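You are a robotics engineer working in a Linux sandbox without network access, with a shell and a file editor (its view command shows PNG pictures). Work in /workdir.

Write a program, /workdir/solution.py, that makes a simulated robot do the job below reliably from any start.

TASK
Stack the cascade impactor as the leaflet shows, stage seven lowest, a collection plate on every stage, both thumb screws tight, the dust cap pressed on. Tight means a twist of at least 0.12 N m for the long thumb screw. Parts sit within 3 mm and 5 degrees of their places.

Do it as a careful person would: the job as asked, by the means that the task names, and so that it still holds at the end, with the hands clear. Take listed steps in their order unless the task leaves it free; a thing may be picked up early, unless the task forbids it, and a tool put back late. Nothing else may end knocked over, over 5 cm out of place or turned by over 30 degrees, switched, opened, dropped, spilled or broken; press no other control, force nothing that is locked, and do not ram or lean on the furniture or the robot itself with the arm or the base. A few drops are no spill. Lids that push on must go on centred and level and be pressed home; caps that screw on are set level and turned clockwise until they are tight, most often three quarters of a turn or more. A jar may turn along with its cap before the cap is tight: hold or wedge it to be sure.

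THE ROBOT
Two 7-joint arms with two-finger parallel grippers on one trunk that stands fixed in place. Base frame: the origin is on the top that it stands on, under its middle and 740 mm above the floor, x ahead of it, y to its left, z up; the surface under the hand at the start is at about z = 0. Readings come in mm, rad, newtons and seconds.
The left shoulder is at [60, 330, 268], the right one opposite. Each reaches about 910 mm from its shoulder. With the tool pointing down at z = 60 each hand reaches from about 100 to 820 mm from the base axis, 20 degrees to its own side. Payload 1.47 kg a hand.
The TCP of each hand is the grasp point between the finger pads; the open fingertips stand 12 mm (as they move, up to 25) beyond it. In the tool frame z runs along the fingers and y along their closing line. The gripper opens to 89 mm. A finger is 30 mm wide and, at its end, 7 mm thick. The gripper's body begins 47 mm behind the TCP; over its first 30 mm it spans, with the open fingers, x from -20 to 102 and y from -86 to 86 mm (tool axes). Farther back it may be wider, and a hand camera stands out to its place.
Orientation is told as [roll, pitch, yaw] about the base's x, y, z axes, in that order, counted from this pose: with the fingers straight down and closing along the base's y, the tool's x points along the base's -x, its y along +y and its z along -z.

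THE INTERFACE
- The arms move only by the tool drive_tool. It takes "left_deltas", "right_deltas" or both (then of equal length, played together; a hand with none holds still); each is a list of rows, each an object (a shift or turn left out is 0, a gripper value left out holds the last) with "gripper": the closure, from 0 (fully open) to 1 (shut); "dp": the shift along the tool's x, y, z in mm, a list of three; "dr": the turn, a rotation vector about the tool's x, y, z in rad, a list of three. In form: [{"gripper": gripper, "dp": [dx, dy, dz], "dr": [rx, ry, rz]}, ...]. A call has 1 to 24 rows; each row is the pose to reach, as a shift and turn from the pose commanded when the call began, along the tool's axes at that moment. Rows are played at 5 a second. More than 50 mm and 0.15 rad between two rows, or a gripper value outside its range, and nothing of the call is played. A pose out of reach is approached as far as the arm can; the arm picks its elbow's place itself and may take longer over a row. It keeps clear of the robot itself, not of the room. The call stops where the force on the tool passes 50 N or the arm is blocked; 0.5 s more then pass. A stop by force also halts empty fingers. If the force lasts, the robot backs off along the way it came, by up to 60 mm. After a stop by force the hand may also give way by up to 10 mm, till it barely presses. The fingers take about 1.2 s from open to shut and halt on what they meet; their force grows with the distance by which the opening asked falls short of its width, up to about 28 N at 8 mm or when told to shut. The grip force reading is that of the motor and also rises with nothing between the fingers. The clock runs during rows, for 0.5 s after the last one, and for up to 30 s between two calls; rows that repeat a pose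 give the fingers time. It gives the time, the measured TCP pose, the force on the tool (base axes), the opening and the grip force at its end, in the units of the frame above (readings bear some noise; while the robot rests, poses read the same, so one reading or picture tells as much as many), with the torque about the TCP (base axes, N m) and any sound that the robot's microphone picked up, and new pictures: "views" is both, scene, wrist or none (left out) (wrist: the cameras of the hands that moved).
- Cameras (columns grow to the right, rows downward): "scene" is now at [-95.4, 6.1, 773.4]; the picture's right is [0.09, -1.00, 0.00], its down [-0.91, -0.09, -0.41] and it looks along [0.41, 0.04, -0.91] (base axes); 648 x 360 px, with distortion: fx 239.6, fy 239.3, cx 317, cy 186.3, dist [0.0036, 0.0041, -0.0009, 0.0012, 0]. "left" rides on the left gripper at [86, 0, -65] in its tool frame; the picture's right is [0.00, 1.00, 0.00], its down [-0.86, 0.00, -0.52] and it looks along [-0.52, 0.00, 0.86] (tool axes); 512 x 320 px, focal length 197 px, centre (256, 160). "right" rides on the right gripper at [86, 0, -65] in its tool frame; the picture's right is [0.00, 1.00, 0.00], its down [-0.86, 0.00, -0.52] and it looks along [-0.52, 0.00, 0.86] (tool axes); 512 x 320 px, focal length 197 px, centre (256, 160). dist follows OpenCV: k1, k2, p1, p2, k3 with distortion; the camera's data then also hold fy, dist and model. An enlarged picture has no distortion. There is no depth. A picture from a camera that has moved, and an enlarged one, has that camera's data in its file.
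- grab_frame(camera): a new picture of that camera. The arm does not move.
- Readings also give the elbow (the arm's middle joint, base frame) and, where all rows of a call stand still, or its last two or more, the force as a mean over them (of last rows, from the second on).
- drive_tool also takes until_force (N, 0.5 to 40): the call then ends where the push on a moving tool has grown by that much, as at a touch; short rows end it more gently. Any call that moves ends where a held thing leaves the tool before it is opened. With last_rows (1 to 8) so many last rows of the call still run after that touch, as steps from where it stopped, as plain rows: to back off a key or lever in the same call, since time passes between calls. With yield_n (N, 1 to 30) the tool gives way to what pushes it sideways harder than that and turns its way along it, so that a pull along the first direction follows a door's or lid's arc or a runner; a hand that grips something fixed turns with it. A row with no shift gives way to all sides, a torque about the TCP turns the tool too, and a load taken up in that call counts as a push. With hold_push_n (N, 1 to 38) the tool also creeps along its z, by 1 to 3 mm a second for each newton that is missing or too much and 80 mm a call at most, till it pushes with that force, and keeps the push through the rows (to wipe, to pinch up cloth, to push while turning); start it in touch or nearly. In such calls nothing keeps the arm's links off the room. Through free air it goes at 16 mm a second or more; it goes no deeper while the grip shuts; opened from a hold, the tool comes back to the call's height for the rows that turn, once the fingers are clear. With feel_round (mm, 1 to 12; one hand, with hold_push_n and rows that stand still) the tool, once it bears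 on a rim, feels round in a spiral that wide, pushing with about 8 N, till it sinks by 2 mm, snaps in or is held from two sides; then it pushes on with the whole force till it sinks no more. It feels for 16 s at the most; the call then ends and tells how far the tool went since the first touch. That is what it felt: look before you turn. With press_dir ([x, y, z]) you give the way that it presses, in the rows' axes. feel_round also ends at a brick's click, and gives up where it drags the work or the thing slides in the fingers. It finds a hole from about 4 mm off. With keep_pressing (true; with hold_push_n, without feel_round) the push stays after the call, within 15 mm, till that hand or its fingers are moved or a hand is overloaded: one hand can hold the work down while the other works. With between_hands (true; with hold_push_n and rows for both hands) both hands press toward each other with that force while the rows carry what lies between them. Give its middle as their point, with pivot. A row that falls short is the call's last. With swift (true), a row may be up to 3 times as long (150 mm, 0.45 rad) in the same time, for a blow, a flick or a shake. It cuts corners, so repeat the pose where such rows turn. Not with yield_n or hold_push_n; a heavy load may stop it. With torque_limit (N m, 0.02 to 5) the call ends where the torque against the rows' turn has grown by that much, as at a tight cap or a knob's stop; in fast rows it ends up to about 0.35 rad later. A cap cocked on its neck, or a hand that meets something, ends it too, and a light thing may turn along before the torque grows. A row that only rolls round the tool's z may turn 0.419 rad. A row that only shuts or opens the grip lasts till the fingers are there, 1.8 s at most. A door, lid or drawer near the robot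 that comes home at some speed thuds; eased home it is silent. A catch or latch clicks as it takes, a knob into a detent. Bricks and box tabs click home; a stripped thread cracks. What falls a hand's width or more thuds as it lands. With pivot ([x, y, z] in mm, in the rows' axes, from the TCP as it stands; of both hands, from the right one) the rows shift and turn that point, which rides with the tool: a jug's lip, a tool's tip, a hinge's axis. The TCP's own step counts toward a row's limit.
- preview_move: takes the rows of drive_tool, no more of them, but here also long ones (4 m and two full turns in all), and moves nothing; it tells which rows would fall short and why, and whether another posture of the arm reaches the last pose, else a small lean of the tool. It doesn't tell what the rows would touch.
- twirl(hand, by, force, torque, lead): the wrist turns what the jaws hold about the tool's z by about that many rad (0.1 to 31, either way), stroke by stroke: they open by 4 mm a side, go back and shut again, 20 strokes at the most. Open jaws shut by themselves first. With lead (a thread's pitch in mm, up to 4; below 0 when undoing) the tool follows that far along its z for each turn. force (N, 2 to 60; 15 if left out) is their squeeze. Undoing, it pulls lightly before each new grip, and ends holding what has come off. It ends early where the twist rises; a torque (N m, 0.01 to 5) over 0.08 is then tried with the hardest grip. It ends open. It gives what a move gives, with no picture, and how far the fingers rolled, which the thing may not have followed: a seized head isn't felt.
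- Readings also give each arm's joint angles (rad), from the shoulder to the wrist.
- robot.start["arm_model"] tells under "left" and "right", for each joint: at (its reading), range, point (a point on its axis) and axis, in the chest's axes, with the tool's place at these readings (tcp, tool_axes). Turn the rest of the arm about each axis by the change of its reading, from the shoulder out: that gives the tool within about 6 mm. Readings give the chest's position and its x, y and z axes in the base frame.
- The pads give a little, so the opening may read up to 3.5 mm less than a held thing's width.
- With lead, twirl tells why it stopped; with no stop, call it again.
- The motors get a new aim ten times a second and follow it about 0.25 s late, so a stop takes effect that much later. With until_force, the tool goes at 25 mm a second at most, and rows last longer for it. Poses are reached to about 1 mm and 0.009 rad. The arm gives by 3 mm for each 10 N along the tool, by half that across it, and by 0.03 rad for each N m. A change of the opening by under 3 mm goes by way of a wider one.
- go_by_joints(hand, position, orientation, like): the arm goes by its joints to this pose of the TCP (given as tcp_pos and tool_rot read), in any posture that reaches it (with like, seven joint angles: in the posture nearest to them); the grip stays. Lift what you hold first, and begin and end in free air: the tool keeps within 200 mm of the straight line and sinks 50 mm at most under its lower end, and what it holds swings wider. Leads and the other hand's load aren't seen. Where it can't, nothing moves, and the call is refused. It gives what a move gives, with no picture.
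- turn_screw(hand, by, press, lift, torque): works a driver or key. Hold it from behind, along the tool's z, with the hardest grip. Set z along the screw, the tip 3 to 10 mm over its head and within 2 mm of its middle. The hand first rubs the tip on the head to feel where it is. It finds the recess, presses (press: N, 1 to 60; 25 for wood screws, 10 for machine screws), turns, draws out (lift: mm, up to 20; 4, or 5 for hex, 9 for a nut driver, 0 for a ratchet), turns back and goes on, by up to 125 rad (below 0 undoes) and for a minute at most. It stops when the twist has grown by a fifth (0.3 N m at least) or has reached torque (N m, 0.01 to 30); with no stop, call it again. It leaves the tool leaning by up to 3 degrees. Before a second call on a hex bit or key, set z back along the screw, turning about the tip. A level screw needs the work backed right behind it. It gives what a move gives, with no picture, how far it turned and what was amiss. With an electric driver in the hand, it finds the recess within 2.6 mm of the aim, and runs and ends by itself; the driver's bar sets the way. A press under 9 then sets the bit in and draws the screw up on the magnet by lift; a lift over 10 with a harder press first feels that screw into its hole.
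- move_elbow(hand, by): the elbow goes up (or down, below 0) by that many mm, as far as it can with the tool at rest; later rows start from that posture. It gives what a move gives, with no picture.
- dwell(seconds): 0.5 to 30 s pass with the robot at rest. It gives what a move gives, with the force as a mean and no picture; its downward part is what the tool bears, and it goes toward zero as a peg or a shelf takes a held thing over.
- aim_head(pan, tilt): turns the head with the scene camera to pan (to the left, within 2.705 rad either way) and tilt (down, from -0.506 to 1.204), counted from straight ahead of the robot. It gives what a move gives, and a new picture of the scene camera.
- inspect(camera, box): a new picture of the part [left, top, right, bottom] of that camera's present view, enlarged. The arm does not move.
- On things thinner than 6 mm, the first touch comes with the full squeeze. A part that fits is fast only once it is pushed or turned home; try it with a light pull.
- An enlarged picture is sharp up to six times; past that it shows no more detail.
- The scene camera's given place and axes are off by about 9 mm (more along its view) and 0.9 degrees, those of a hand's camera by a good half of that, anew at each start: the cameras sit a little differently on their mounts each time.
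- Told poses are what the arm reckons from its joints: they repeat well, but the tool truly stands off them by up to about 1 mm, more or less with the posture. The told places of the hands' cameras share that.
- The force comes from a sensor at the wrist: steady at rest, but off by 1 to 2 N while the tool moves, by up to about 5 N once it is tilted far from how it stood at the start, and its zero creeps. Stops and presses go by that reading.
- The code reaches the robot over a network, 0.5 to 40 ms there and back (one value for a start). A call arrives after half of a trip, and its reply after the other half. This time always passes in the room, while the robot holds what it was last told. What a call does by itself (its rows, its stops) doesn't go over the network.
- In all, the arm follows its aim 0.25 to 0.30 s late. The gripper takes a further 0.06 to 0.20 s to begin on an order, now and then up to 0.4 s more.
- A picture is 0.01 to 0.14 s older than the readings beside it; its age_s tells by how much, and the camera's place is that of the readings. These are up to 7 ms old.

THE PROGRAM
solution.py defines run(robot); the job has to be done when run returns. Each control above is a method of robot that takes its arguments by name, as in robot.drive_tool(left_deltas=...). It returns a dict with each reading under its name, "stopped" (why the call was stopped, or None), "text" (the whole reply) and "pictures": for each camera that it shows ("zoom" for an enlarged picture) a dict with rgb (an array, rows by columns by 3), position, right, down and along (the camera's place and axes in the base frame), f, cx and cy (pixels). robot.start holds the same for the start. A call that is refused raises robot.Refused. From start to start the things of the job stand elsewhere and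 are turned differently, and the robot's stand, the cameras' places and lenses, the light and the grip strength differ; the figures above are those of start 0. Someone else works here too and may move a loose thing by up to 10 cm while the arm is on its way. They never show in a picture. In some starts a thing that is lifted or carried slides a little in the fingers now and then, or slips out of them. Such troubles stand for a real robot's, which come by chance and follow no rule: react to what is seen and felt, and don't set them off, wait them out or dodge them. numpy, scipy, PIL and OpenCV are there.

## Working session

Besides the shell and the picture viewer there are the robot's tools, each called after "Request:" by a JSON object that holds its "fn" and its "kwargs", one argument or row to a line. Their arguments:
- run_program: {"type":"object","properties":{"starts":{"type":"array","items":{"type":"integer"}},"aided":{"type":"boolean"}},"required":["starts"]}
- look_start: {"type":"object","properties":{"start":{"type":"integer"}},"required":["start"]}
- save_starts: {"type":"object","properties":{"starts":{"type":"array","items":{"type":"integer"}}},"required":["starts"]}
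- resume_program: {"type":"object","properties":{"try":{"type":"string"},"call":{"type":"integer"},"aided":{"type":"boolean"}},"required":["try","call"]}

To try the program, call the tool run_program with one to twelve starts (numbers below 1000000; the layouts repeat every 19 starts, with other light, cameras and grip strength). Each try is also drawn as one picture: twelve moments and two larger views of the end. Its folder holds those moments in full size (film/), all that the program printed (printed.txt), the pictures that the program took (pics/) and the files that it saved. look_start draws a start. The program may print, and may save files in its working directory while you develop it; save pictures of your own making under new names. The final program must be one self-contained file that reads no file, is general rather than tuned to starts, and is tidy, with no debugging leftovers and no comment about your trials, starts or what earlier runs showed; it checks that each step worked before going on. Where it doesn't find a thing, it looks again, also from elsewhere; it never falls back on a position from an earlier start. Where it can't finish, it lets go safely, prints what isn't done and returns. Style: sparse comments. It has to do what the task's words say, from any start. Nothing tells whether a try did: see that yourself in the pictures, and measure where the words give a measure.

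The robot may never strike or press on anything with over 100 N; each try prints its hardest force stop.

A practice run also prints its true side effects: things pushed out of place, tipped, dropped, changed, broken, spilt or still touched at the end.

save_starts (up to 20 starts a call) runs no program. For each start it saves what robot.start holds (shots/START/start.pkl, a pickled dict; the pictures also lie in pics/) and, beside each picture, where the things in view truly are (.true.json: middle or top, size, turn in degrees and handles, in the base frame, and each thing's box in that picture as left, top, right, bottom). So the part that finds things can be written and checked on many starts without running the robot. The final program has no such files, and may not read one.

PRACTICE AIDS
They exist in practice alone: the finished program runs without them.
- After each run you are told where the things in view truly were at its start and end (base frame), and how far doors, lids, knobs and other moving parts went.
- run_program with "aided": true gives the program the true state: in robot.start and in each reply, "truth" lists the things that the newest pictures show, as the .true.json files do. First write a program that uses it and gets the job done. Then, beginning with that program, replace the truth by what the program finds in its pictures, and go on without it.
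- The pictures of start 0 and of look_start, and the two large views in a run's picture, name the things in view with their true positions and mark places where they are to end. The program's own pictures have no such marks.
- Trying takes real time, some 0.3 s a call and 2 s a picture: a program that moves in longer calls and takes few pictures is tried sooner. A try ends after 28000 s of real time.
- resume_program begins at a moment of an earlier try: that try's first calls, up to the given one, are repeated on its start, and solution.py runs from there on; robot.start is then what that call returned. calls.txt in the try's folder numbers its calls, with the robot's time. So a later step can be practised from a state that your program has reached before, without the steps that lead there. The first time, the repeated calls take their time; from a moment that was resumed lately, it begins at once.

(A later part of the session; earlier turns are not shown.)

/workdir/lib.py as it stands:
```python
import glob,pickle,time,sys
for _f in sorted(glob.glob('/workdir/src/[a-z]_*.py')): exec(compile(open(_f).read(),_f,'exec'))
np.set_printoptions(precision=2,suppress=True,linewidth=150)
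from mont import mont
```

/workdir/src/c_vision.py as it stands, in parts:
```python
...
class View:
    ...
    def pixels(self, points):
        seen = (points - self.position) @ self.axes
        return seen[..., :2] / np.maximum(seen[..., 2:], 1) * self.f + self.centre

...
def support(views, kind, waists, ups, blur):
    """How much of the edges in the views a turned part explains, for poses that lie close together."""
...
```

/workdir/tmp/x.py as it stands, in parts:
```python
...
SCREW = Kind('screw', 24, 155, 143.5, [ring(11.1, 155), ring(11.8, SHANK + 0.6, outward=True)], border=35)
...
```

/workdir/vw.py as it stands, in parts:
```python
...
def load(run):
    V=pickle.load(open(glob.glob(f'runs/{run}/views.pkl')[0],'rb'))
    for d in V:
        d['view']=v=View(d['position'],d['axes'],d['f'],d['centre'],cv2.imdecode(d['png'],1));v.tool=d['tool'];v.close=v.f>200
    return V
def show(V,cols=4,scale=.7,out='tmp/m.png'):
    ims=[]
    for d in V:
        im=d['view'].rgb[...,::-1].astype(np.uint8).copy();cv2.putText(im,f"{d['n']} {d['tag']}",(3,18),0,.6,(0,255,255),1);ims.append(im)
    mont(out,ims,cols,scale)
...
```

```bash
cd /workdir; for s in 209 211 213 216; do echo "#### $s"; grep -v -E 'calib|poses|TRUE| seen ' runs/034_start$s/debug.txt | awk '/=====.*screw/{p=1} /=====.*cap/{p=0} p' | cut -c1-170; done
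```

```text
#### 209
46 ===== ['screw', 0.8, 118, None]
47 route 60 23 59 3
58 grip True 23.9 27.7 [0.  0.1 0. ] [ 0.03  0.18 -0.02]
60 route 60 7 37 3
66 ----- recover
79 round [188.13 -15.11   8.  ] 3 [0.35] [176.73 -14.65  12.31] [-0.11  0.99  0.07] [True, True, True]
83 righting right 2.59 11 0.75 -0.75 [ 1.99  0.61 -0.66  2.05  0.09  1.31  2.69]
88 grip True 23.9 28.2 [-0.2  0.   0. ] [ 0.16  0.03 -0.47]
90 REFUSED right go_by_joints refused: it found no way there; nothing moved [ 2.    0.22 -0.68  1.9  -0.13  1.77  2.77] [ 1.35 -0.7  -0.11  2.57  0.43  1.83  0.75]
90 route 500 38 73 6
95 route 60 5 33 3
100 tip [ 94.65  -0.25 125.94] 0.35
108    * drive_tool right stopped in row 6 (right hand): the force on the tool changed by as much as was asked; the commanded pose now lies on the row's line, as far alon
108 aside [ -14.63 -169.08    8.  ] 1.55 1.65
261 ===== ['screw', 0.8, 118, None]
262 route 500 77 145 8
278 grip True 23.9 27.4 [-0.2 -0.2  0.5] [-0.09  0.03 -0.42]
280 route 60 5 29 3
285    * drive_tool right heard: thud
286 ----- recover
#### 211
55 ===== ['screw', 0.8, 118, None]
67 grip True 24.0 28.2 [0.  0.2 0.3] [ 0.28 -0.27 -0.22]
72    * drive_tool left heard: thud
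73 ----- recover
73 route 60 12 48 3
82 route 60 9 57 3
96 round [246.03 139.45   8.  ] 3 [0.37] [248.85 138.18  12.33] [0.66 0.75 0.04] [True, True, True]
99 righting left 3.19 11 0.75 -0.79 [ 0.27  0.07  0.04  2.73  0.89  0.93 -2.75]
104 grip True 24.0 28.2 [ 0.1 -0.1 -0.2] [-0.34  0.04  0.31]
106 REFUSED left go_by_joints refused: it found no way there; nothing moved [ 0.24 -0.48 -0.03  2.62  0.63  1.46 -2.29] [ 1.18 -0.26  0.02  2.22  0.12  1.96  0.15]
111 tip [ 93.35   2.83 127.29] 0.34
121    * drive_tool left stopped in row 9 (left hand): the force on the tool changed by as much as was asked; the commanded pose now lies on the row's line, as far along 
121 aside [ 96.52 144.77   8.  ] -1.26 1.51
197 ===== ['screw', 0.8, 118, None]
209 grip True 23.6 28.1 [0.  0.1 0.1] [ 0.05 -0.01 -0.32]
214    * drive_tool left heard: thud
215 ----- recover
216 route 60 2 51 3
231 round [264.05 112.27   8.  ] 3 [0.33] [262.8  113.9   12.88] [0.89 0.45 0.04] [True, True, True]
235 righting right 2.72 11 0.75 -0.78 [ 0.81  0.9   0.22  1.37  0.19  1.55 -2.66]
240 grip True 23.6 28.1 [ 0.1 -0.4  0.2] [-0.3  -0.11  0.42]
247 tip [ 94.18   2.92 128.4 ] 0.4
259    * drive_tool right stopped in row 9 (right hand): the force on the tool changed by as much as was asked; the commanded pose now lies on the row's line, as far alon
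259 aside [ 96.45 144.51   8.  ] -0.25 1.7
#### 213
53 ===== ['screw', 0.8, 118, None]
54 route 60 22 40 3
65 grip True 24.0 28.0 [-0.1  0.2  0. ] [-0.11 -0.13  0.28]
66 route 60 11 47 3
71    * drive_tool right heard: thud
72 ----- recover
93 round [323.03 -13.82   8.  ] 3 [0.29] [320.29 -11.7   13.15] [0.99 0.13 0.06] [True, True, False]
96 righting right 4.46 11 0.0 -0.0 [ 0.88  0.19  0.01  2.47 -0.    0.48  0.75]
101 grip True 24.0 27.6 [0. 0. 0.] [-0.09  0.2  -0.17]
104 lay out [207.49  -3.06   0.  ] [-0.86  0.5   0.06] 2.42 0.54
111    * drive_tool right stopped in row 15 (right hand): the force on the tool changed by as much as was asked; the commanded pose now lies on the row's line, as far alo
120 round [207.49  -3.06  12.  ] 3 [0.38] [208.    -2.76  12.91] [-0.87  0.5   0.03] [True, True, True]
125 righting right 2.38 11 0.75 -0.79 [ 1.8   0.33 -0.29  2.38 -0.71  0.96  2.6 ]
130 grip True 23.7 28.1 [-0.3  0.   0. ] [0.07 0.04 0.09]
133 route 500 274 132 5
140 tip [ 94.39  -2.11 128.34] 0.31
148    * drive_tool right stopped in row 8 (right hand): the force on the tool changed by as much as was asked; the commanded pose now lies on the row's line, as far alon
148 aside [ -21.19 -182.97    8.  ] -0.01 1.55
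235 ===== ['screw', 0.8, 118, None]
247 grip True 23.7 27.5 [0.  0.3 0. ] [ 0.06 -0.05  0.18]
249 route 60 1 44 3
255 ----- recover
268 round [267.41  41.98   8.  ] 3 [0.33] [274.92  44.75  12.23] [-0.54  0.84  0.05] [False, True, False]
271 righting left 5.97 11 0.0 -0.01 [ 0.85  0.06  0.07  2.66 -0.01  0.42 -0.07]
277 grip True 23.7 28.1 [-0.2 -0.3  0.1] [-0.12 -0.15  0.05]
280 lay out [593.41 299.41   0.  ] [0.71 0.71 0.06] 2.11 0.63
284    * drive_tool left stopped in row 16 (left hand): the force on the tool changed by as much as was asked; the commanded pose now lies on the row's line, as far along
293 round [593.41 299.41  12.  ] 3 [0.34] [593.32 298.84  12.06] [0.7  0.71 0.05] [True, True, True]
296 righting left 2.12 11 0.75 -0.77 [-0.33  1.02  0.31  1.18  0.2   1.56 -2.5 ]
301 grip True 23.7 28.2 [0.2 0.  0.5] [-0.1  -0.56 -0.02]
303 route 60 10 43 3
309 tip [ 93.47   3.08 127.08] 0.32
313    * drive_tool left stopped in row 14 (left hand): the force on the tool changed by as much as was asked; the commanded pose now lies on the row's line, as far along
313 aside [ -20.76 -184.65    8.  ] 51.79 2.52
314 route 60 3 36 3
318 route 60 6 37 3
323 tip [ 93.47   2.66 127.  ] 0.38
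334    * drive_tool left stopped in row 16 (left hand): the force on the tool changed by as much as was asked; the commanded pose now lies on the row's line, as far along
334 aside [ -20.76 -184.65    8.  ] 51.96 2.4
338 tip [ 94.12   2.06 126.41] 0.35
346    * drive_tool left stopped in row 16 (left hand): the force on the tool changed by as much as was asked; the commanded pose now lies on the row's line, as far along
346 aside [ -20.76 -184.65    8.  ] 51.92 2.41
352 tip [ 94.21   1.73 126.32] 0.35
357    * drive_tool left stopped in row 16 (left hand): the force on the tool changed by as much as was asked; the commanded pose now lies on the row's line, as far along
357 aside [ -20.76 -184.65    8.  ] 52.04 2.43
361 tip [ 94.43   1.57 126.12] 0.34
365    * drive_tool left stopped in row 15 (left hand): the force on the tool changed by as much as was asked; the commanded pose now lies on the row's line, as far along
365 aside [ -20.76 -184.65    8.  ] 51.94 2.43
369 tip [ 94.64   1.19 125.93] 0.35
378    * drive_tool left stopped in row 16 (left hand): the force on the tool changed by as much as was asked; the commanded pose now lies on the row's line, as far along
378 aside [ -20.76 -184.65    8.  ] 51.94 2.44
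380    * drive_tool left stopped in row 15 (left hand): the force on the tool changed by as much as was asked; the commanded pose now lies on the row's line, as far along
381    * drive_tool left heard: thud
#### 216
53 ===== ['screw', 0.8, 118, None]
65 grip True 23.7 26.4 [-0.2  0.4  0. ] [-0.09 -0.14  0.18]
71    * drive_tool left heard: thud
72 ----- recover
85 round [345.14 -84.92   8.  ] 3 [0.29] [336.26 -83.26  12.26] [-0.05 -1.    0.06] [True, True, False]
87 route 60 3 57 3
90 righting left 4.17 11 0.0 0.0 [ 1.07  0.41 -0.09  2.14  0.06  0.6  -0.68]
95 grip True 23.7 25.8 [-0.3  0.   0.1] [-0.46  0.06 -0.08]
98 lay out [302.59 -27.41   0.  ] [-0.71 -0.71  0.06] 2.37 1.13
102    * drive_tool left stopped in row 16 (left hand): the force on the tool changed by as much as was asked; the commanded pose now lies on the row's line, as far along
111 round [302.59 -27.41  12.  ] 3 [0.43] [302.33 -27.34  12.22] [-0.71 -0.71  0.04] [True, True, True]
114 righting right 2.42 11 0.75 -0.78 [ 1.31  0.46 -0.31  2.97  0.09 -0.99  0.23]
119 grip True 23.7 26.7 [ 0.  -0.2  0.2] [-0.33  0.14 -0.28]
122 route 60 2 43 3
127 tip [ 93.68  -2.05 126.94] 0.41
136    * drive_tool right stopped in row 8 (right hand): the force on the tool changed by as much as was asked; the commanded pose now lies on the row's line, as far alon
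136 aside [132.89  54.04   8.  ] 0.17 1.59
269 ===== ['screw', 0.8, 118, None]
281 grip True 23.7 26.2 [0.  0.5 0.4] [ 0.26 -0.24 -0.32]
287 ----- recover
302 round [415.92 355.82   8.  ] 3 [0.3] [419.12 367.28  12.46] [ 0.57 -0.8   0.18] [True, True, True]
305 righting left 2.05 10 0.75 -0.64 [ 0.99  0.61 -0.82  2.19 -0.1   1.07  2.4 ]
310 grip True 23.7 26.3 [ 0.3 -0.1  0.3] [-0.49  0.02  0.38]
317 tip [ 83.14   0.49 135.82] 0.28
324    * drive_tool left stopped in row 9 (left hand): the force on the tool changed by as much as was asked; the commanded pose now lies on the row's line, as far along 
324 aside [131.24  58.94   8.  ] -0.55 1.4
```

```bash
cd /workdir && for s in 218 219 61 63; do echo "#### $s"; grep -v -E 'calib|poses|TRUE| seen |route|changed by as much' runs/034_start$s/debug.txt | awk '/=====.*screw/{p=1} /=====.*cap/{p=0} p' | cut -c1-150; done; tail -12 runs/034_start209/calls.txt | cut -c1-150
```

```text
#### 218
56 ===== ['screw', 0.8, 118, None]
67 grip True 23.5 22.2 [0.6 0.1 0.1] [-0.09  0.29  0.08]
72    * drive_tool right heard: thud
73 ----- recover
86 round [ 408.07 -101.59    8.  ] 3 [0.39] [408.07 -92.17  11.41] [ 0.43 -0.9   0.04] [True, True, True]
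89 righting left 4.06 11 0.0 0.02 [ 0.92  0.54 -0.04  1.92  0.03  0.68 -0.26]
94 grip True 24.0 21.4 [-0.1 -0.1  0.1] [-0.07  0.07  0.07]
97 lay out [ 382.08 -105.49    0.  ] [ 0.26 -0.96  0.06] 2.49 0.34
111 round [ 382.08 -105.49   12.  ] 3 [0.41] [ 386.08 -105.41   11.04] [ 0.27 -0.96  0.04] [True, True, True]
114 righting right 2.72 11 0.75 -0.78 [ 0.01  0.27  0.27  2.48  1.11  0.78 -2.54]
119 grip True 24.0 22.1 [0.3 0.  0.5] [ 0.53 -0.1  -0.14]
125 tip [ 94.72  -2.79 126.87] 0.44
139 aside [ 137.99 -221.09    8.  ] 0.08 1.59
273 ===== ['screw', 0.8, 118, None]
285 grip True 24.0 21.9 [0.4 0.2 0.2] [ 0.53 -0.06  0.08]
291 ----- recover
301 REFUSED right go_by_joints refused: it found no way there; nothing moved [ 2.41 -0.45 -0.    1.3  -0.    2.29  0.01] [ 2.11 -0.24 -0.17  0.9  -0.2
310 round [ 398.59 -104.3     8.  ] 3 [0.36] [397.25 -97.89  11.68] [ 0.58 -0.81  0.04] [True, True, True]
313 righting left 4.0 11 0.0 0.02 [ 0.93  0.53 -0.03  1.93  0.02  0.68 -0.06]
318 grip True 24.0 21.7 [ 0.   0.1 -0.1] [-0.05 -0.11 -0.39]
321 lay out [ 370.08 -105.49    0.  ] [ 0.26 -0.96  0.06] 2.49 0.34
335 round [ 370.08 -105.49   12.  ] 3 [0.41] [ 369.74 -105.93   12.34] [ 0.25 -0.97  0.04] [True, True, True]
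339 righting right 2.52 11 0.75 -0.78 [-0.36  0.27  0.65  2.55  1.08  0.68 -2.52]
344 grip True 23.5 21.7 [ 0.1  0.3 -0.2] [ 0.04 -0.82  0.2 ]
350 tip [ 93.85  -0.9  126.74] 0.37
361 aside [ 135.57 -222.04    8.  ] 0.29 1.52
#### 219
53 ===== ['screw', 0.8, 118, None]
68 grip True 24.0 27.6 [-0.2  0.   0.2] [ 0.43  0.14 -0.22]
73 REFUSED left go_by_joints refused: it found no way there; nothing moved [ 0.38 -0.45  0.01  1.3   0.    2.29 -0.01] [ 1.94  0.37 -0.52  1.64 -0.29 
73 FAILED WAY left [182.28 -62.56 132.32] [ 1.94  0.37 -0.52  1.64 -0.29  1.84  2.5 ] 1.64
79    * drive_tool left heard: thud
80 ----- recover
93 round [242.39 -82.39   8.  ] 3 [0.29] [233.33 -85.13  11.79] [ 0.32 -0.94  0.07] [True, True, False]
98 righting left 3.18 11 0.75 -0.75 [ 1.61  0.96 -0.59  1.4   0.34  1.68  2.84]
103 grip True 23.7 27.6 [ 0.  -0.3 -2. ] [-0.09  0.55  0.15]
110 tip [102.64  -1.76 118.49] 0.27
120 aside [ 40.47 -92.44   8.  ] 51.27 1.79
125 tip [ 94.11  -2.   127.06] 0.35
136 aside [ 40.47 -92.44   8.  ] 51.46 1.84
140 tip [ 93.85  -1.17 126.67] 0.3
153 aside [ 40.47 -92.44   8.  ] 51.32 1.77
158 tip [ 93.7   -1.67 126.8 ] 0.27
167 aside [ 40.47 -92.44   8.  ] 51.48 1.78
171 tip [ 93.86  -0.99 126.66] 0.29
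181 aside [ 40.47 -92.44   8.  ] 51.45 1.78
186 tip [102.61  -1.41 118.46] 0.28
190 aside [ 40.47 -92.44   8.  ] 50.87 1.78
193    * drive_tool left heard: thud
365 ===== ['screw', 0.8, 118, None]
378 grip True 24.0 28.0 [ 0.1 -0.3  0.7] [ 0.07 -0.23 -0.52]
384    * drive_tool right heard: thud
385 ----- recover
398 round [173.32 -78.77   8.  ] 3 [0.27] [159.46 -88.42  11.55] [ 0.97 -0.25 -0.01] [True, True, True]
402 righting left 2.38 9 0.9 -0.68 [ 0.86  0.71  0.18  1.79  0.48  1.38 -2.63]
407 grip True 23.7 27.8 [-1.6  0.1 -1.5] [ 0.26 -0.01 -0.25]
415 tip [ 83.25   1.42 135.75] 0.36
426 aside [  91.43 -131.37    8.  ] 51.68 1.56
430 tip [ 83.07   1.12 135.85] 0.34
441 aside [  91.43 -131.37    8.  ] 51.49 1.54
445 tip [ 83.12   1.3  135.81] 0.35
458 aside [  91.43 -131.37    8.  ] 51.57 1.54
463 tip [ 83.17   1.1  135.76] 0.35
469 aside [  91.43 -131.37    8.  ] 51.27 1.54
473 tip [ 83.15   0.99 135.79] 0.37
485 aside [  91.43 -131.37    8.  ] 51.31 1.54
489 tip [ 83.09   0.93 135.83] 0.35
498 aside [  91.43 -131.37    8.  ] 51.31 1.54
#### 61
53 ===== ['screw', 0.8, 118, None]
65 grip True 24.0 28.0 [0.1 0.  0.3] [-0.29 -0.03 -0.22]
73    * drive_tool right heard: thud
74 ----- recover
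89 round [175.75  -2.36   8.  ] 3 [0.33] [169.24  -5.03  12.25] [-0.9   0.44  0.04] [True, True, True]
93 righting left 6.1 11 0.25 0.23 [ 0.73  0.01  0.5   2.76 -0.78  0.26  1.52]
98 grip True 24.0 28.2 [-0.3  0.2  0.4] [-0.2   0.22 -0.4 ]
101 lay out [593.41 299.41   0.  ] [0.71 0.71 0.06] 2.26 1.48
123 round [593.41 299.41  12.  ] 3 [0.37] [592.36 300.64  11.6 ] [0.68 0.73 0.04] [True, True, True]
126 righting left 2.26 11 0.75 -0.78 [-0.33  0.99  0.28  1.22  0.23  1.54 -2.5 ]
132 grip True 24.0 27.6 [-0.6  0.7  0.8] [-0.19  0.31  0.44]
142 tip [ 93.37   1.6  127.21] 0.36
153 aside [ -21.81 -182.47    8.  ] 0.14 2.59
287 ===== ['screw', 0.8, 118, None]
299 grip True 23.6 27.3 [ 0.8 -0.9  0. ] [-0.05  0.67 -0.12]
306 ----- recover
321 round [319.2  -12.16   8.  ] 3 [0.31] [313.05 -11.57  12.67] [0.96 0.24 0.09] [True, True, True]
324 righting right 4.36 11 0.0 -0.03 [ 0.9   0.18  0.    2.48 -0.    0.48  0.65]
329 grip True 24.0 28.5 [ 0.4 -1.2  0.1] [ 0.25 -0.13 -0.59]
332 lay out [231.49   8.94   0.  ] [-0.86  0.5   0.06] 2.44 0.48
345 round [231.49   8.94  12.  ] 3 [0.39] [231.48   8.71  12.14] [-0.84  0.53  0.04] [True, True, True]
349 righting right 2.61 11 0.75 -0.78 [ 1.16  0.37  0.3   2.3  -0.89  1.1   2.69]
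354 grip True 23.6 27.4 [ 0.5 -0.9 -0.1] [-0.    0.19 -0.2 ]
363 tip [ 84.19  -1.77 136.34] 0.29
380 aside [ -27.05 -183.37    8.  ] -0.3 1.53
#### 63
68 ===== ['screw', 0.8, 118, None]
79 grip True 23.6 27.0 [-0.1 -0.2  0.6] [ 0.09 -0.09 -0.42]
84    * drive_tool right heard: thud
85 ----- recover
98 round [ 538.92 -412.81    8.  ] 3 [0.27] [ 544.46 -430.2    12.22] [-0.01  1.    0.05] [False, True, True]
101 righting right 2.21 11 0.9 -0.62 [ 0.63  0.64 -0.54  2.07 -0.81  0.85  2.38]
106 grip True 24.0 26.9 [-0.1  0.  -0.1] [-0.05 -0.16  0.17]
113 tip [ 76.19   1.7  140.89] 0.32
126 aside [ 584.61 -609.21    8.  ] -0.19 1.55
195 ===== ['screw', 0.8, 118, None]
206 grip True 23.6 26.9 [-0.5  0.2  0.3] [ 0.38 -0.07 -0.32]
211    * drive_tool right heard: thud
212 ----- recover
225 round [ 495.84 -545.5     8.  ] 3 [0.3] [ 498.52 -560.75   11.79] [0.98 0.2  0.06] [True, False, True]
228 righting right 2.41 11 0.75 -0.76 [-0.19  0.91 -0.18  1.33 -0.23  1.56  2.67]
233 grip True 24.0 26.8 [-0.4  0.   0.4] [ 0.05  0.36 -0.46]
240 tip [ 93.75  -1.74 126.78] 0.3
248 aside [ 586.42 -611.73    8.  ] 52.23 1.75
252 tip [ 93.63  -1.48 126.87] 0.29
257 aside [ 586.42 -611.73    8.  ] 52.32 1.73
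261 tip [ 93.72  -1.49 126.78] 0.24
266 aside [ 586.42 -611.73    8.  ] 52.02 1.73
271 tip [ 93.79  -1.46 126.72] 0.3
277 aside [ 586.42 -611.73    8.  ] 52.32 1.73
281 tip [ 93.81  -1.29 126.71] 0.28
291 aside [ 586.42 -611.73    8.  ] 52.02 1.73
295 tip [ 93.81  -1.2  126.71] 0.28
301 aside [ 586.42 -611.73    8.  ] 52.22 1.73
281 453.9 s go_by_joints
282 459.1 s go_by_joints
283 459.1 s preview_move
284 464.4 s drive_tool
285 465.7 s drive_tool
286 467.2 s drive_tool
287 469.8 s go_by_joints
288 469.8 s grab_frame
289 469.8 s inspect
290 469.8 s inspect
291 469.9 s inspect
292 469.9 s inspect
```

View /workdir/runs/034_start61/film.png

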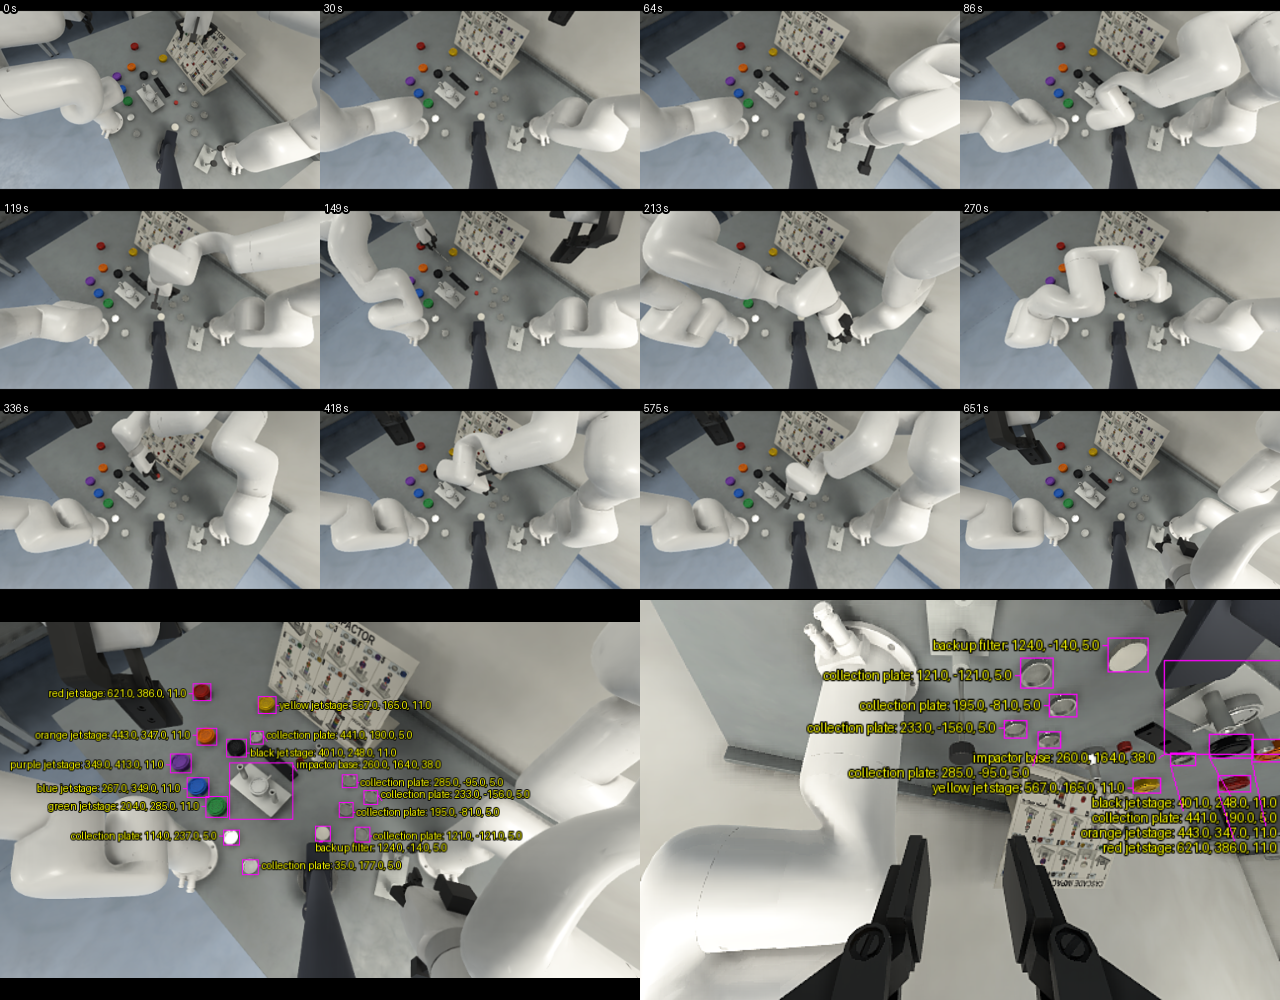

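```bash
cd /workdir && cat vw.py; cat mont.py; cat > t45.py <<'E'
from vw import *
ims=[]
for r,ns in (('034_start61',(140,141,142,361,362,363)),('034_start219',(110,125,186)),('034_start63',(240,))):
    for d in load(r):
        if d['n'] in ns:
            v=d['view'];im=v.rgb.astype(np.uint8).copy()
            if d['load']:
                tcp,ax=d['tool'];p=v.pixels(tcp+ax@d['load'][1]);cv2.circle(im,tuple(int(x) for x in p),3,(255,0,0),1)
            cv2.putText(im,f"{r[9:]} {d['n']}",(5,15),0,.5,(255,255,0));ims.append(cv2.resize(im,(384,240)))
ims=ims[:9]+[ims[0]*0]*(9-len(ims))
cv2.imwrite('tmp/m.png',np.vstack([np.hstack(ims[k:k+3]) for k in (0,3,6)])[...,::-1])
E
python3 t45.py
```

```text
from lib import *
def load(run):
    V=pickle.load(open(glob.glob(f'runs/{run}/views.pkl')[0],'rb'))
    for d in V:
        d['view']=v=View(d['position'],d['axes'],d['f'],d['centre'],cv2.imdecode(d['png'],1));v.tool=d['tool'];v.close=v.f>200
    return V
def show(V,cols=4,scale=.7,out='tmp/m.png'):
    ims=[]
    for d in V:
        im=d['view'].rgb[...,::-1].astype(np.uint8).copy();cv2.putText(im,f"{d['n']} {d['tag']}",(3,18),0,.6,(0,255,255),1);ims.append(im)
    mont(out,ims,cols,scale)
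if __name__=='__main__':
    V=load(sys.argv[1]);a=sys.argv[2:]
    show([d for d in V if d['tag'] in a or str(d['n']) in a or any('-' in x and int(x.split('-')[0])<=d['n']<=int(x.split('-')[1]) for x in a)])
import sys,cv2,numpy as np
def mont(out,files,cols=2,scale=1.0,label=True):
    ims=[cv2.imread(f) if isinstance(f,str) else f for f in files]
    ims=[cv2.resize(i,None,fx=scale,fy=scale,interpolation=cv2.INTER_CUBIC if scale>1 else cv2.INTER_AREA) for i in ims]
    h=max(i.shape[0] for i in ims); w=max(i.shape[1] for i in ims)
    rows=(len(ims)+cols-1)//cols
    M=np.zeros((rows*h,cols*w,3),np.uint8)
    for k,i in enumerate(ims):
        if label and isinstance(files[k],str): cv2.putText(i,files[k].split('/')[-1][:-4],(3,14),0,.45,(0,255,255),1)
        M[k//cols*h:k//cols*h+i.shape[0],k%cols*w:k%cols*w+i.shape[1]]=i
    cv2.imwrite(out,M)
if __name__=='__main__':
    mont(sys.argv[1],sys.argv[4:],int(sys.argv[2]),float(sys.argv[3]))
```

View /workdir/tmp/m.png

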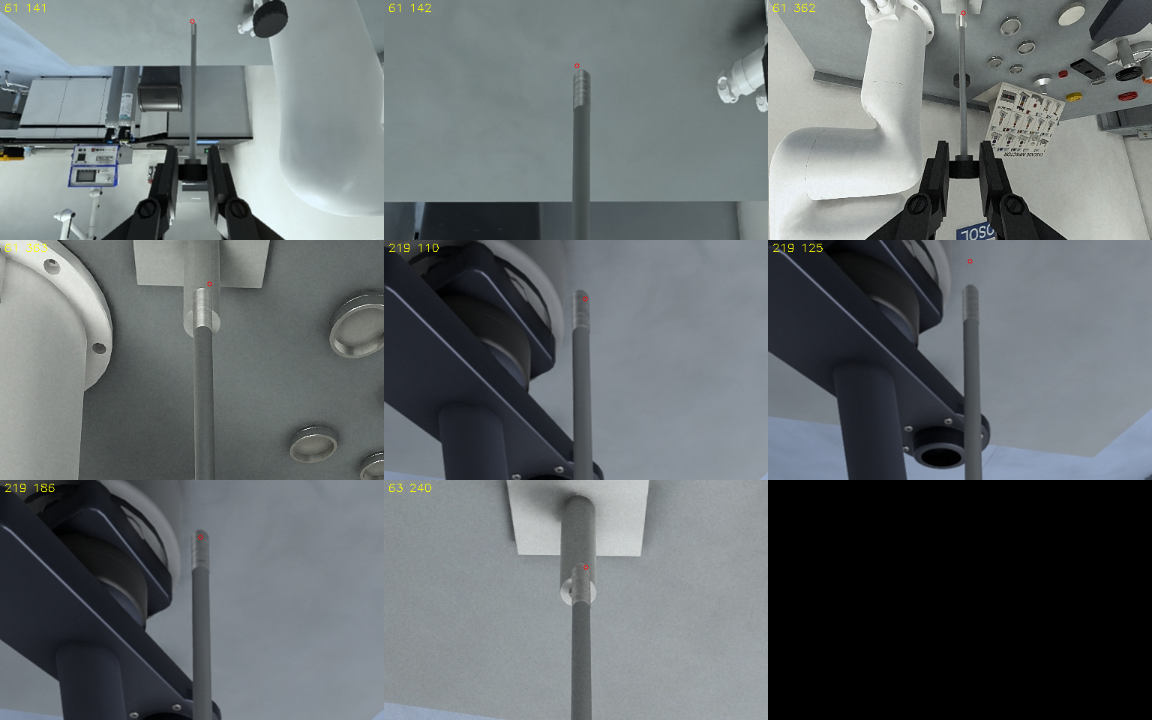

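```bash
cd /workdir && grep -n -A8 'def eased' src/a_geometry.py; grep -n -A6 'def down' src/a_geometry.py; grep -n -A16 'def hand_spheres' src/a_geometry.py; cat > t46.py <<'E'
from vw import *
for r in sorted(glob.glob('runs/034*')):
    last=None
    for d in load(r[5:]):
        if d['load'] and d['load'][0]=='screw' and d['tag']=='set_aside' and d['load'][2][0,2]<-.4:
            v=d['view'];tcp,ax=d['tool'];up=ax@d['load'][2][:,2];w=tcp+ax@d['load'][1]+SCREW.waist*up
            s=np.linspace(-5,5,51);sc=support([v],SCREW,w+np.outer(s,up),up[None],0)
            print(r[14:],d['n'],round(s[sc.argmax()],1),round(sc.max(),2),end=' | ')
    print()
E
python3 t46.py
```

```text
237:def eased(axes):
238-    """Tool axes from which a joint move can start, or at which it can end: not leaning too far."""
239-    return axes if axes[2, 2] < -0.67 else axes @ turn(1, -0.3 * np.sign(axes[2, 0]))
240-
241-
242-def pieces(hand, a, b):
243-    """The stops of a joint move between which the tool's way is nearly straight."""
244-    way = tool_pose(hand, np.linspace(a, b, 9))[0]
245-    if norm(way - np.linspace(way[0], way[-1], 9)).max() < 130 and abs(b[6] - a[6]) < 4.5:
73:def down(yaw, lean=0.0):
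74-    return turn(2, yaw) @ DOWN @ turn(1, lean)
75-
76-
77-def grid(*axes):
78-    return np.stack(np.meshgrid(*axes, indexing='ij'), -1).reshape(-1, len(axes))
79-
136:def hand_spheres(opening, shut=None):
137-    """The gripper in the tool frame, while its fingers move between two openings."""
138-    half = opening / 2
139-    tip = fingertip(opening if shut is None else shut)
140-    spheres = [(87, 0, -79, 24), (55, 0, -105, 24), (-46, 0, -100, 23), (0, 0, -72, 26)]
141-    for s in (1, -1):
142-        spheres += [(x, s * (half + 4), tip - 4, 4.5) for x in (-11, 0, 11)]
143-        spheres += [(x, s * (half + 7), tip - z, 7.5) for x in (-8, 8) for z in (18, 33)]
144-        spheres += [(0, s * (half + 10), tip - 50, 14), (0, s * (half + 22), tip - 63, 14),
145-                    (0, s * (47 + 0.72 * half), tip - 67 - 0.37 * half, 10),
146-                    (0, s * 34, -68, 22), (0, s * 42, -94, 29), (0, s * 44, -165, 15)]
147-    return np.array(spheres, float)
148-
149-
150-def chain(hand, q):
151-    """Joint frames, the (shoulder, elbow, wrist) points, the TCP and the tool axes."""
152-    q = np.asarray(q) * joint_signs(hand)
209 99 -1.2 0.47 | 
211 110 1.4 0.45 | 211 246 0.2 0.38 | 
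213 139 0.8 0.52 | 213 308 1.0 0.37 | 213 322 1.0 0.52 | 213 337 1.0 0.51 | 213 351 1.0 0.51 | 213 360 1.0 0.5 | 213 368 1.0 0.5 | 
216 126 0.0 0.47 | 216 316 0.2 0.41 | 
218 124 -0.2 0.4 | 218 349 -0.6 0.52 | 
219 109 1.0 0.48 | 219 124 0.4 0.47 | 219 139 1.0 0.57 | 219 157 1.0 0.58 | 219 170 1.0 0.58 | 219 185 1.0 0.58 | 219 414 0.4 0.43 | 219 429 0.6 0.56 | 219 444 0.6 0.54 | 219 462 0.6 0.54 | 219 472 0.6 0.53 | 219 488 0.6 0.53 | 
61 141 -0.2 0.47 | 61 362 -0.2 0.56 | 
63 112 0.6 0.4 | 63 239 0.0 0.61 | 63 251 0.0 0.51 | 63 260 0.0 0.53 | 63 270 0.0 0.53 | 63 280 0.0 0.54 | 63 294 0.0 0.55 | 
```

```bash
cd /workdir && for s in 216 218 61; do echo "#### $s"; grep -v -E 'calib|poses|TRUE| seen |route|changed by as much' runs/034_start$s/debug.txt | awk '/=====.*screw/{p=0} /=====.*cap/{p=1} p' | cut -c1-210 | head -24; done
```

```text
#### 216
138 ===== ['cap', 2]
149 round [ 53.27 -60.83   7.  ] 3 [0.29] [ 54.15 -61.64   8.6 ] [ 0.08 -0.07  0.99] [True, True, True]
153 righting left 8.37 24 1.02 -0.5 [ 0.98  0.86  0.38  1.64  0.21  1.58 -2.65]
158 grip True 23.7 25.9 [ 0.6 -0.4 -0.2] [ 0.39 -0.2  -0.08]
170 aside [328.  -2.   0.] -0.31 1.28
180 round [328.  -2.   7.] 3 [0.43] [327.32  -2.92  11.68] [-0.01 -1.   -0.01] [True, True, True]
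183 righting right 2.61 35 0.0 1.02 [ 1.43  0.28 -0.51  2.4   0.28  0.52 -0.87]
188 grip True 23.7 25.9 [-0.1  0.   0.3] [-0.09  0.12 -0.  ]
229 REFUSED right go_by_joints refused: it found no way there; nothing moved [ 1.27  0.15 -0.21  2.16 -0.3   1.49  2.75] [ 0.53  0.16  0.39  2.18 -0.12  1.51 -0.05]
230 REFUSED right go_by_joints refused: it found no way there; nothing moved [ 0.39 -0.45  0.01  1.29  0.    2.29  0.  ] [-0.2   0.18  0.99  2.21  0.05  1.52 -2.85]
230 FAILED WAY right [ 241.6  -104.46   31.34] [-0.2   0.18  0.99  2.21  0.05  1.52 -2.85] 2.98
247 REFUSED right go_by_joints refused: it found no way there; nothing moved [ 1.58  0.37 -0.6   1.96 -0.33  1.38  2.42] [ 1.3  -0.66 -0.7   2.88  0.33  1.04 -2.05]
260 aside [400. 118.   0.] -2.43 4.29
262 ----- recover
#### 218
141 ===== ['cap', 2]
148 round [402.77  78.07   7.  ] 3 [0.59] [400.61  78.25   6.74] [0.02 0.   1.  ] [True, True, True]
151 righting left 8.37 24 1.02 -0.5 [ 1.27  0.9  -0.39  1.58 -0.28  1.56  2.57]
157 grip True 23.5 21.9 [0.6 0.4 0.3] [-0.11 -0.45  0.22]
166 aside [364. -50.   0.] 0.21 1.22
175 round [364. -50.   7.] 3 [0.47] [363.61 -50.96  11.55] [ 0.5  -0.87  0.01] [True, True, True]
178 righting right 2.54 35 0.0 1.02 [ 0.55  0.21  0.21  2.46 -0.09  0.48 -1.27]
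183 grip True 23.5 22.2 [ 0.3 -0.1  0.2] [-0.3   0.04 -0.36]
200 REFUSED right go_by_joints refused: it found no way there; nothing moved [ 1.25  0.15 -0.37  2.18  0.17  1.36 -0.03] [ 0.72 -0.12 -0.01  2.49  0.6   1.28 -2.5 ]
218 REFUSED right go_by_joints refused: it found no way there; nothing moved [ 1.19 -0.22 -0.47  2.55 -0.45  1.46  2.8 ] [ 0.46 -0.08 -0.03  2.42  0.05  1.39  0.15]
218 REFUSED right go_by_joints refused: it found no way there; nothing moved [ 1.19 -0.22 -0.47  2.55 -0.45  1.46  2.8 ] [ 0.4  -0.45  0.    1.3   0.    2.29  0.  ]
259 aside [100. 190.   0.] -2.97 3.19
261 ----- recover
#### 61
155 ===== ['cap', 2]
163 round [268.43   8.56   7.  ] 3 [0.61] [267.43  10.76   6.7 ] [ 0.01 -0.01  1.  ] [True, True, True]
168 righting left 8.38 24 1.02 -0.5 [ 1.63  0.82 -0.39  1.72 -0.23  1.54  2.65]
173 grip True 23.6 27.5 [ 0.7  0.8 -0.1] [-0.5   0.13 -0.08]
182 aside [268. -26.   0.] -0.89 1.26
191 round [268. -26.   7.] 3 [0.45] [268.99 -25.2   11.82] [ 0. -1. -0.] [True, True, True]
195 righting right 2.35 36 0.0 1.02 [ 0.93  0.11  0.05  2.59 -0.01  0.44 -0.58]
200 grip True 24.0 28.0 [ 0.1 -0.9 -0.1] [-0.28  0.   -0.24]
216 REFUSED right go_by_joints refused: it found no way there; nothing moved [ 1.31  0.39  0.07  1.61 -0.15  1.86  0.16] [ 1.46  0.21 -0.3   2.09 -0.21  1.53  2.8 ]
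228 REFUSED right go_by_joints refused: it found no way there; nothing moved [ 0.82  0.18  0.1   2.12  0.4   1.46 -2.66] [ 1.24  0.18 -0.21  2.15 -0.05  1.38 -0.1 ]
229 REFUSED right go_by_joints refused: it found no way there; nothing moved [ 0.38 -0.45  0.01  1.29  0.    2.29 -0.  ] [ 1.67  0.17 -0.51  2.18 -0.5   1.31  2.45]
229 FAILED WAY right [310.46 -40.4   31.38] [ 1.67  0.17 -0.51  2.18 -0.5   1.31  2.45] 2.9
244 REFUSED right go_by_joints refused: it found no way there; nothing moved [ 0.98  0.17  0.09  2.15 -0.    1.46  0.03] [ 1.5   0.14 -0.25  2.18 -0.34  1.46  2.7 ]
248 REFUSED right go_by_joints refused: it found no way there; nothing moved [ 1.45  0.14 -0.2   2.17 -0.35  1.46  2.71] [ 1.21  0.4   0.09  1.83 -0.04  1.51  0.15]
254 REFUSED right go_by_joints refused: it found no way there; nothing moved [ 1.3   0.28  0.05  1.97 -0.14  1.47  0.14] [ 1.72 -0.11 -0.39  2.46 -0.52  1.39  2.65]
255 REFUSED right go_by_joints refused: it found no way there; nothing moved [ 0.39 -0.45  0.01  1.3   0.    2.29 -0.01] [ 1.72 -0.11 -0.39  2.46 -0.52  1.39  2.65]
255 FAILED WAY right [ 226.46 -100.4    31.38] [ 1.72 -0.11 -0.39  2.46 -0.52  1.39  2.65] 2.85
276 aside [352.  46.   0.] -2.81 2.9
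278 ----- recover
```

```bash
cd /workdir && sed -n '188,215p' runs/034_start216/calls.txt | tr '\n' ';'; echo; awk '$1>=188 && $1<=228' runs/034_start216/debug.txt | cut -c1-200; python3 vw.py 034_start216 188-226
```

```text
188 303.1 s drive_tool;189 305.7 s drive_tool;190 307.0 s go_by_joints;191 311.4 s go_by_joints;192 311.5 s preview_move;193 311.5 s grab_frame;194 315.1 s go_by_joints;195 315.1 s preview_move;196 315.2 s grab_frame;197 318.7 s go_by_joints;198 318.8 s preview_move;199 318.8 s grab_frame;200 324.3 s go_by_joints;201 328.4 s go_by_joints;202 328.4 s preview_move;203 328.4 s grab_frame;204 335.1 s go_by_joints;205 339.0 s go_by_joints;206 339.1 s preview_move;207 339.1 s grab_frame;208 341.8 s go_by_joints;209 345.3 s go_by_joints;210 349.1 s go_by_joints;211 349.1 s preview_move;212 349.2 s grab_frame;213 354.8 s go_by_joints;214 355.9 s go_by_joints;215 355.9 s preview_move;
188 grip True 23.7 25.9 [-0.1  0.   0.3] [-0.09  0.12 -0.  ]
199 route 60 1 49 3
203 route 60 2 50 3
207 route 60 1 56 3
216 route 60 3 49 3
```

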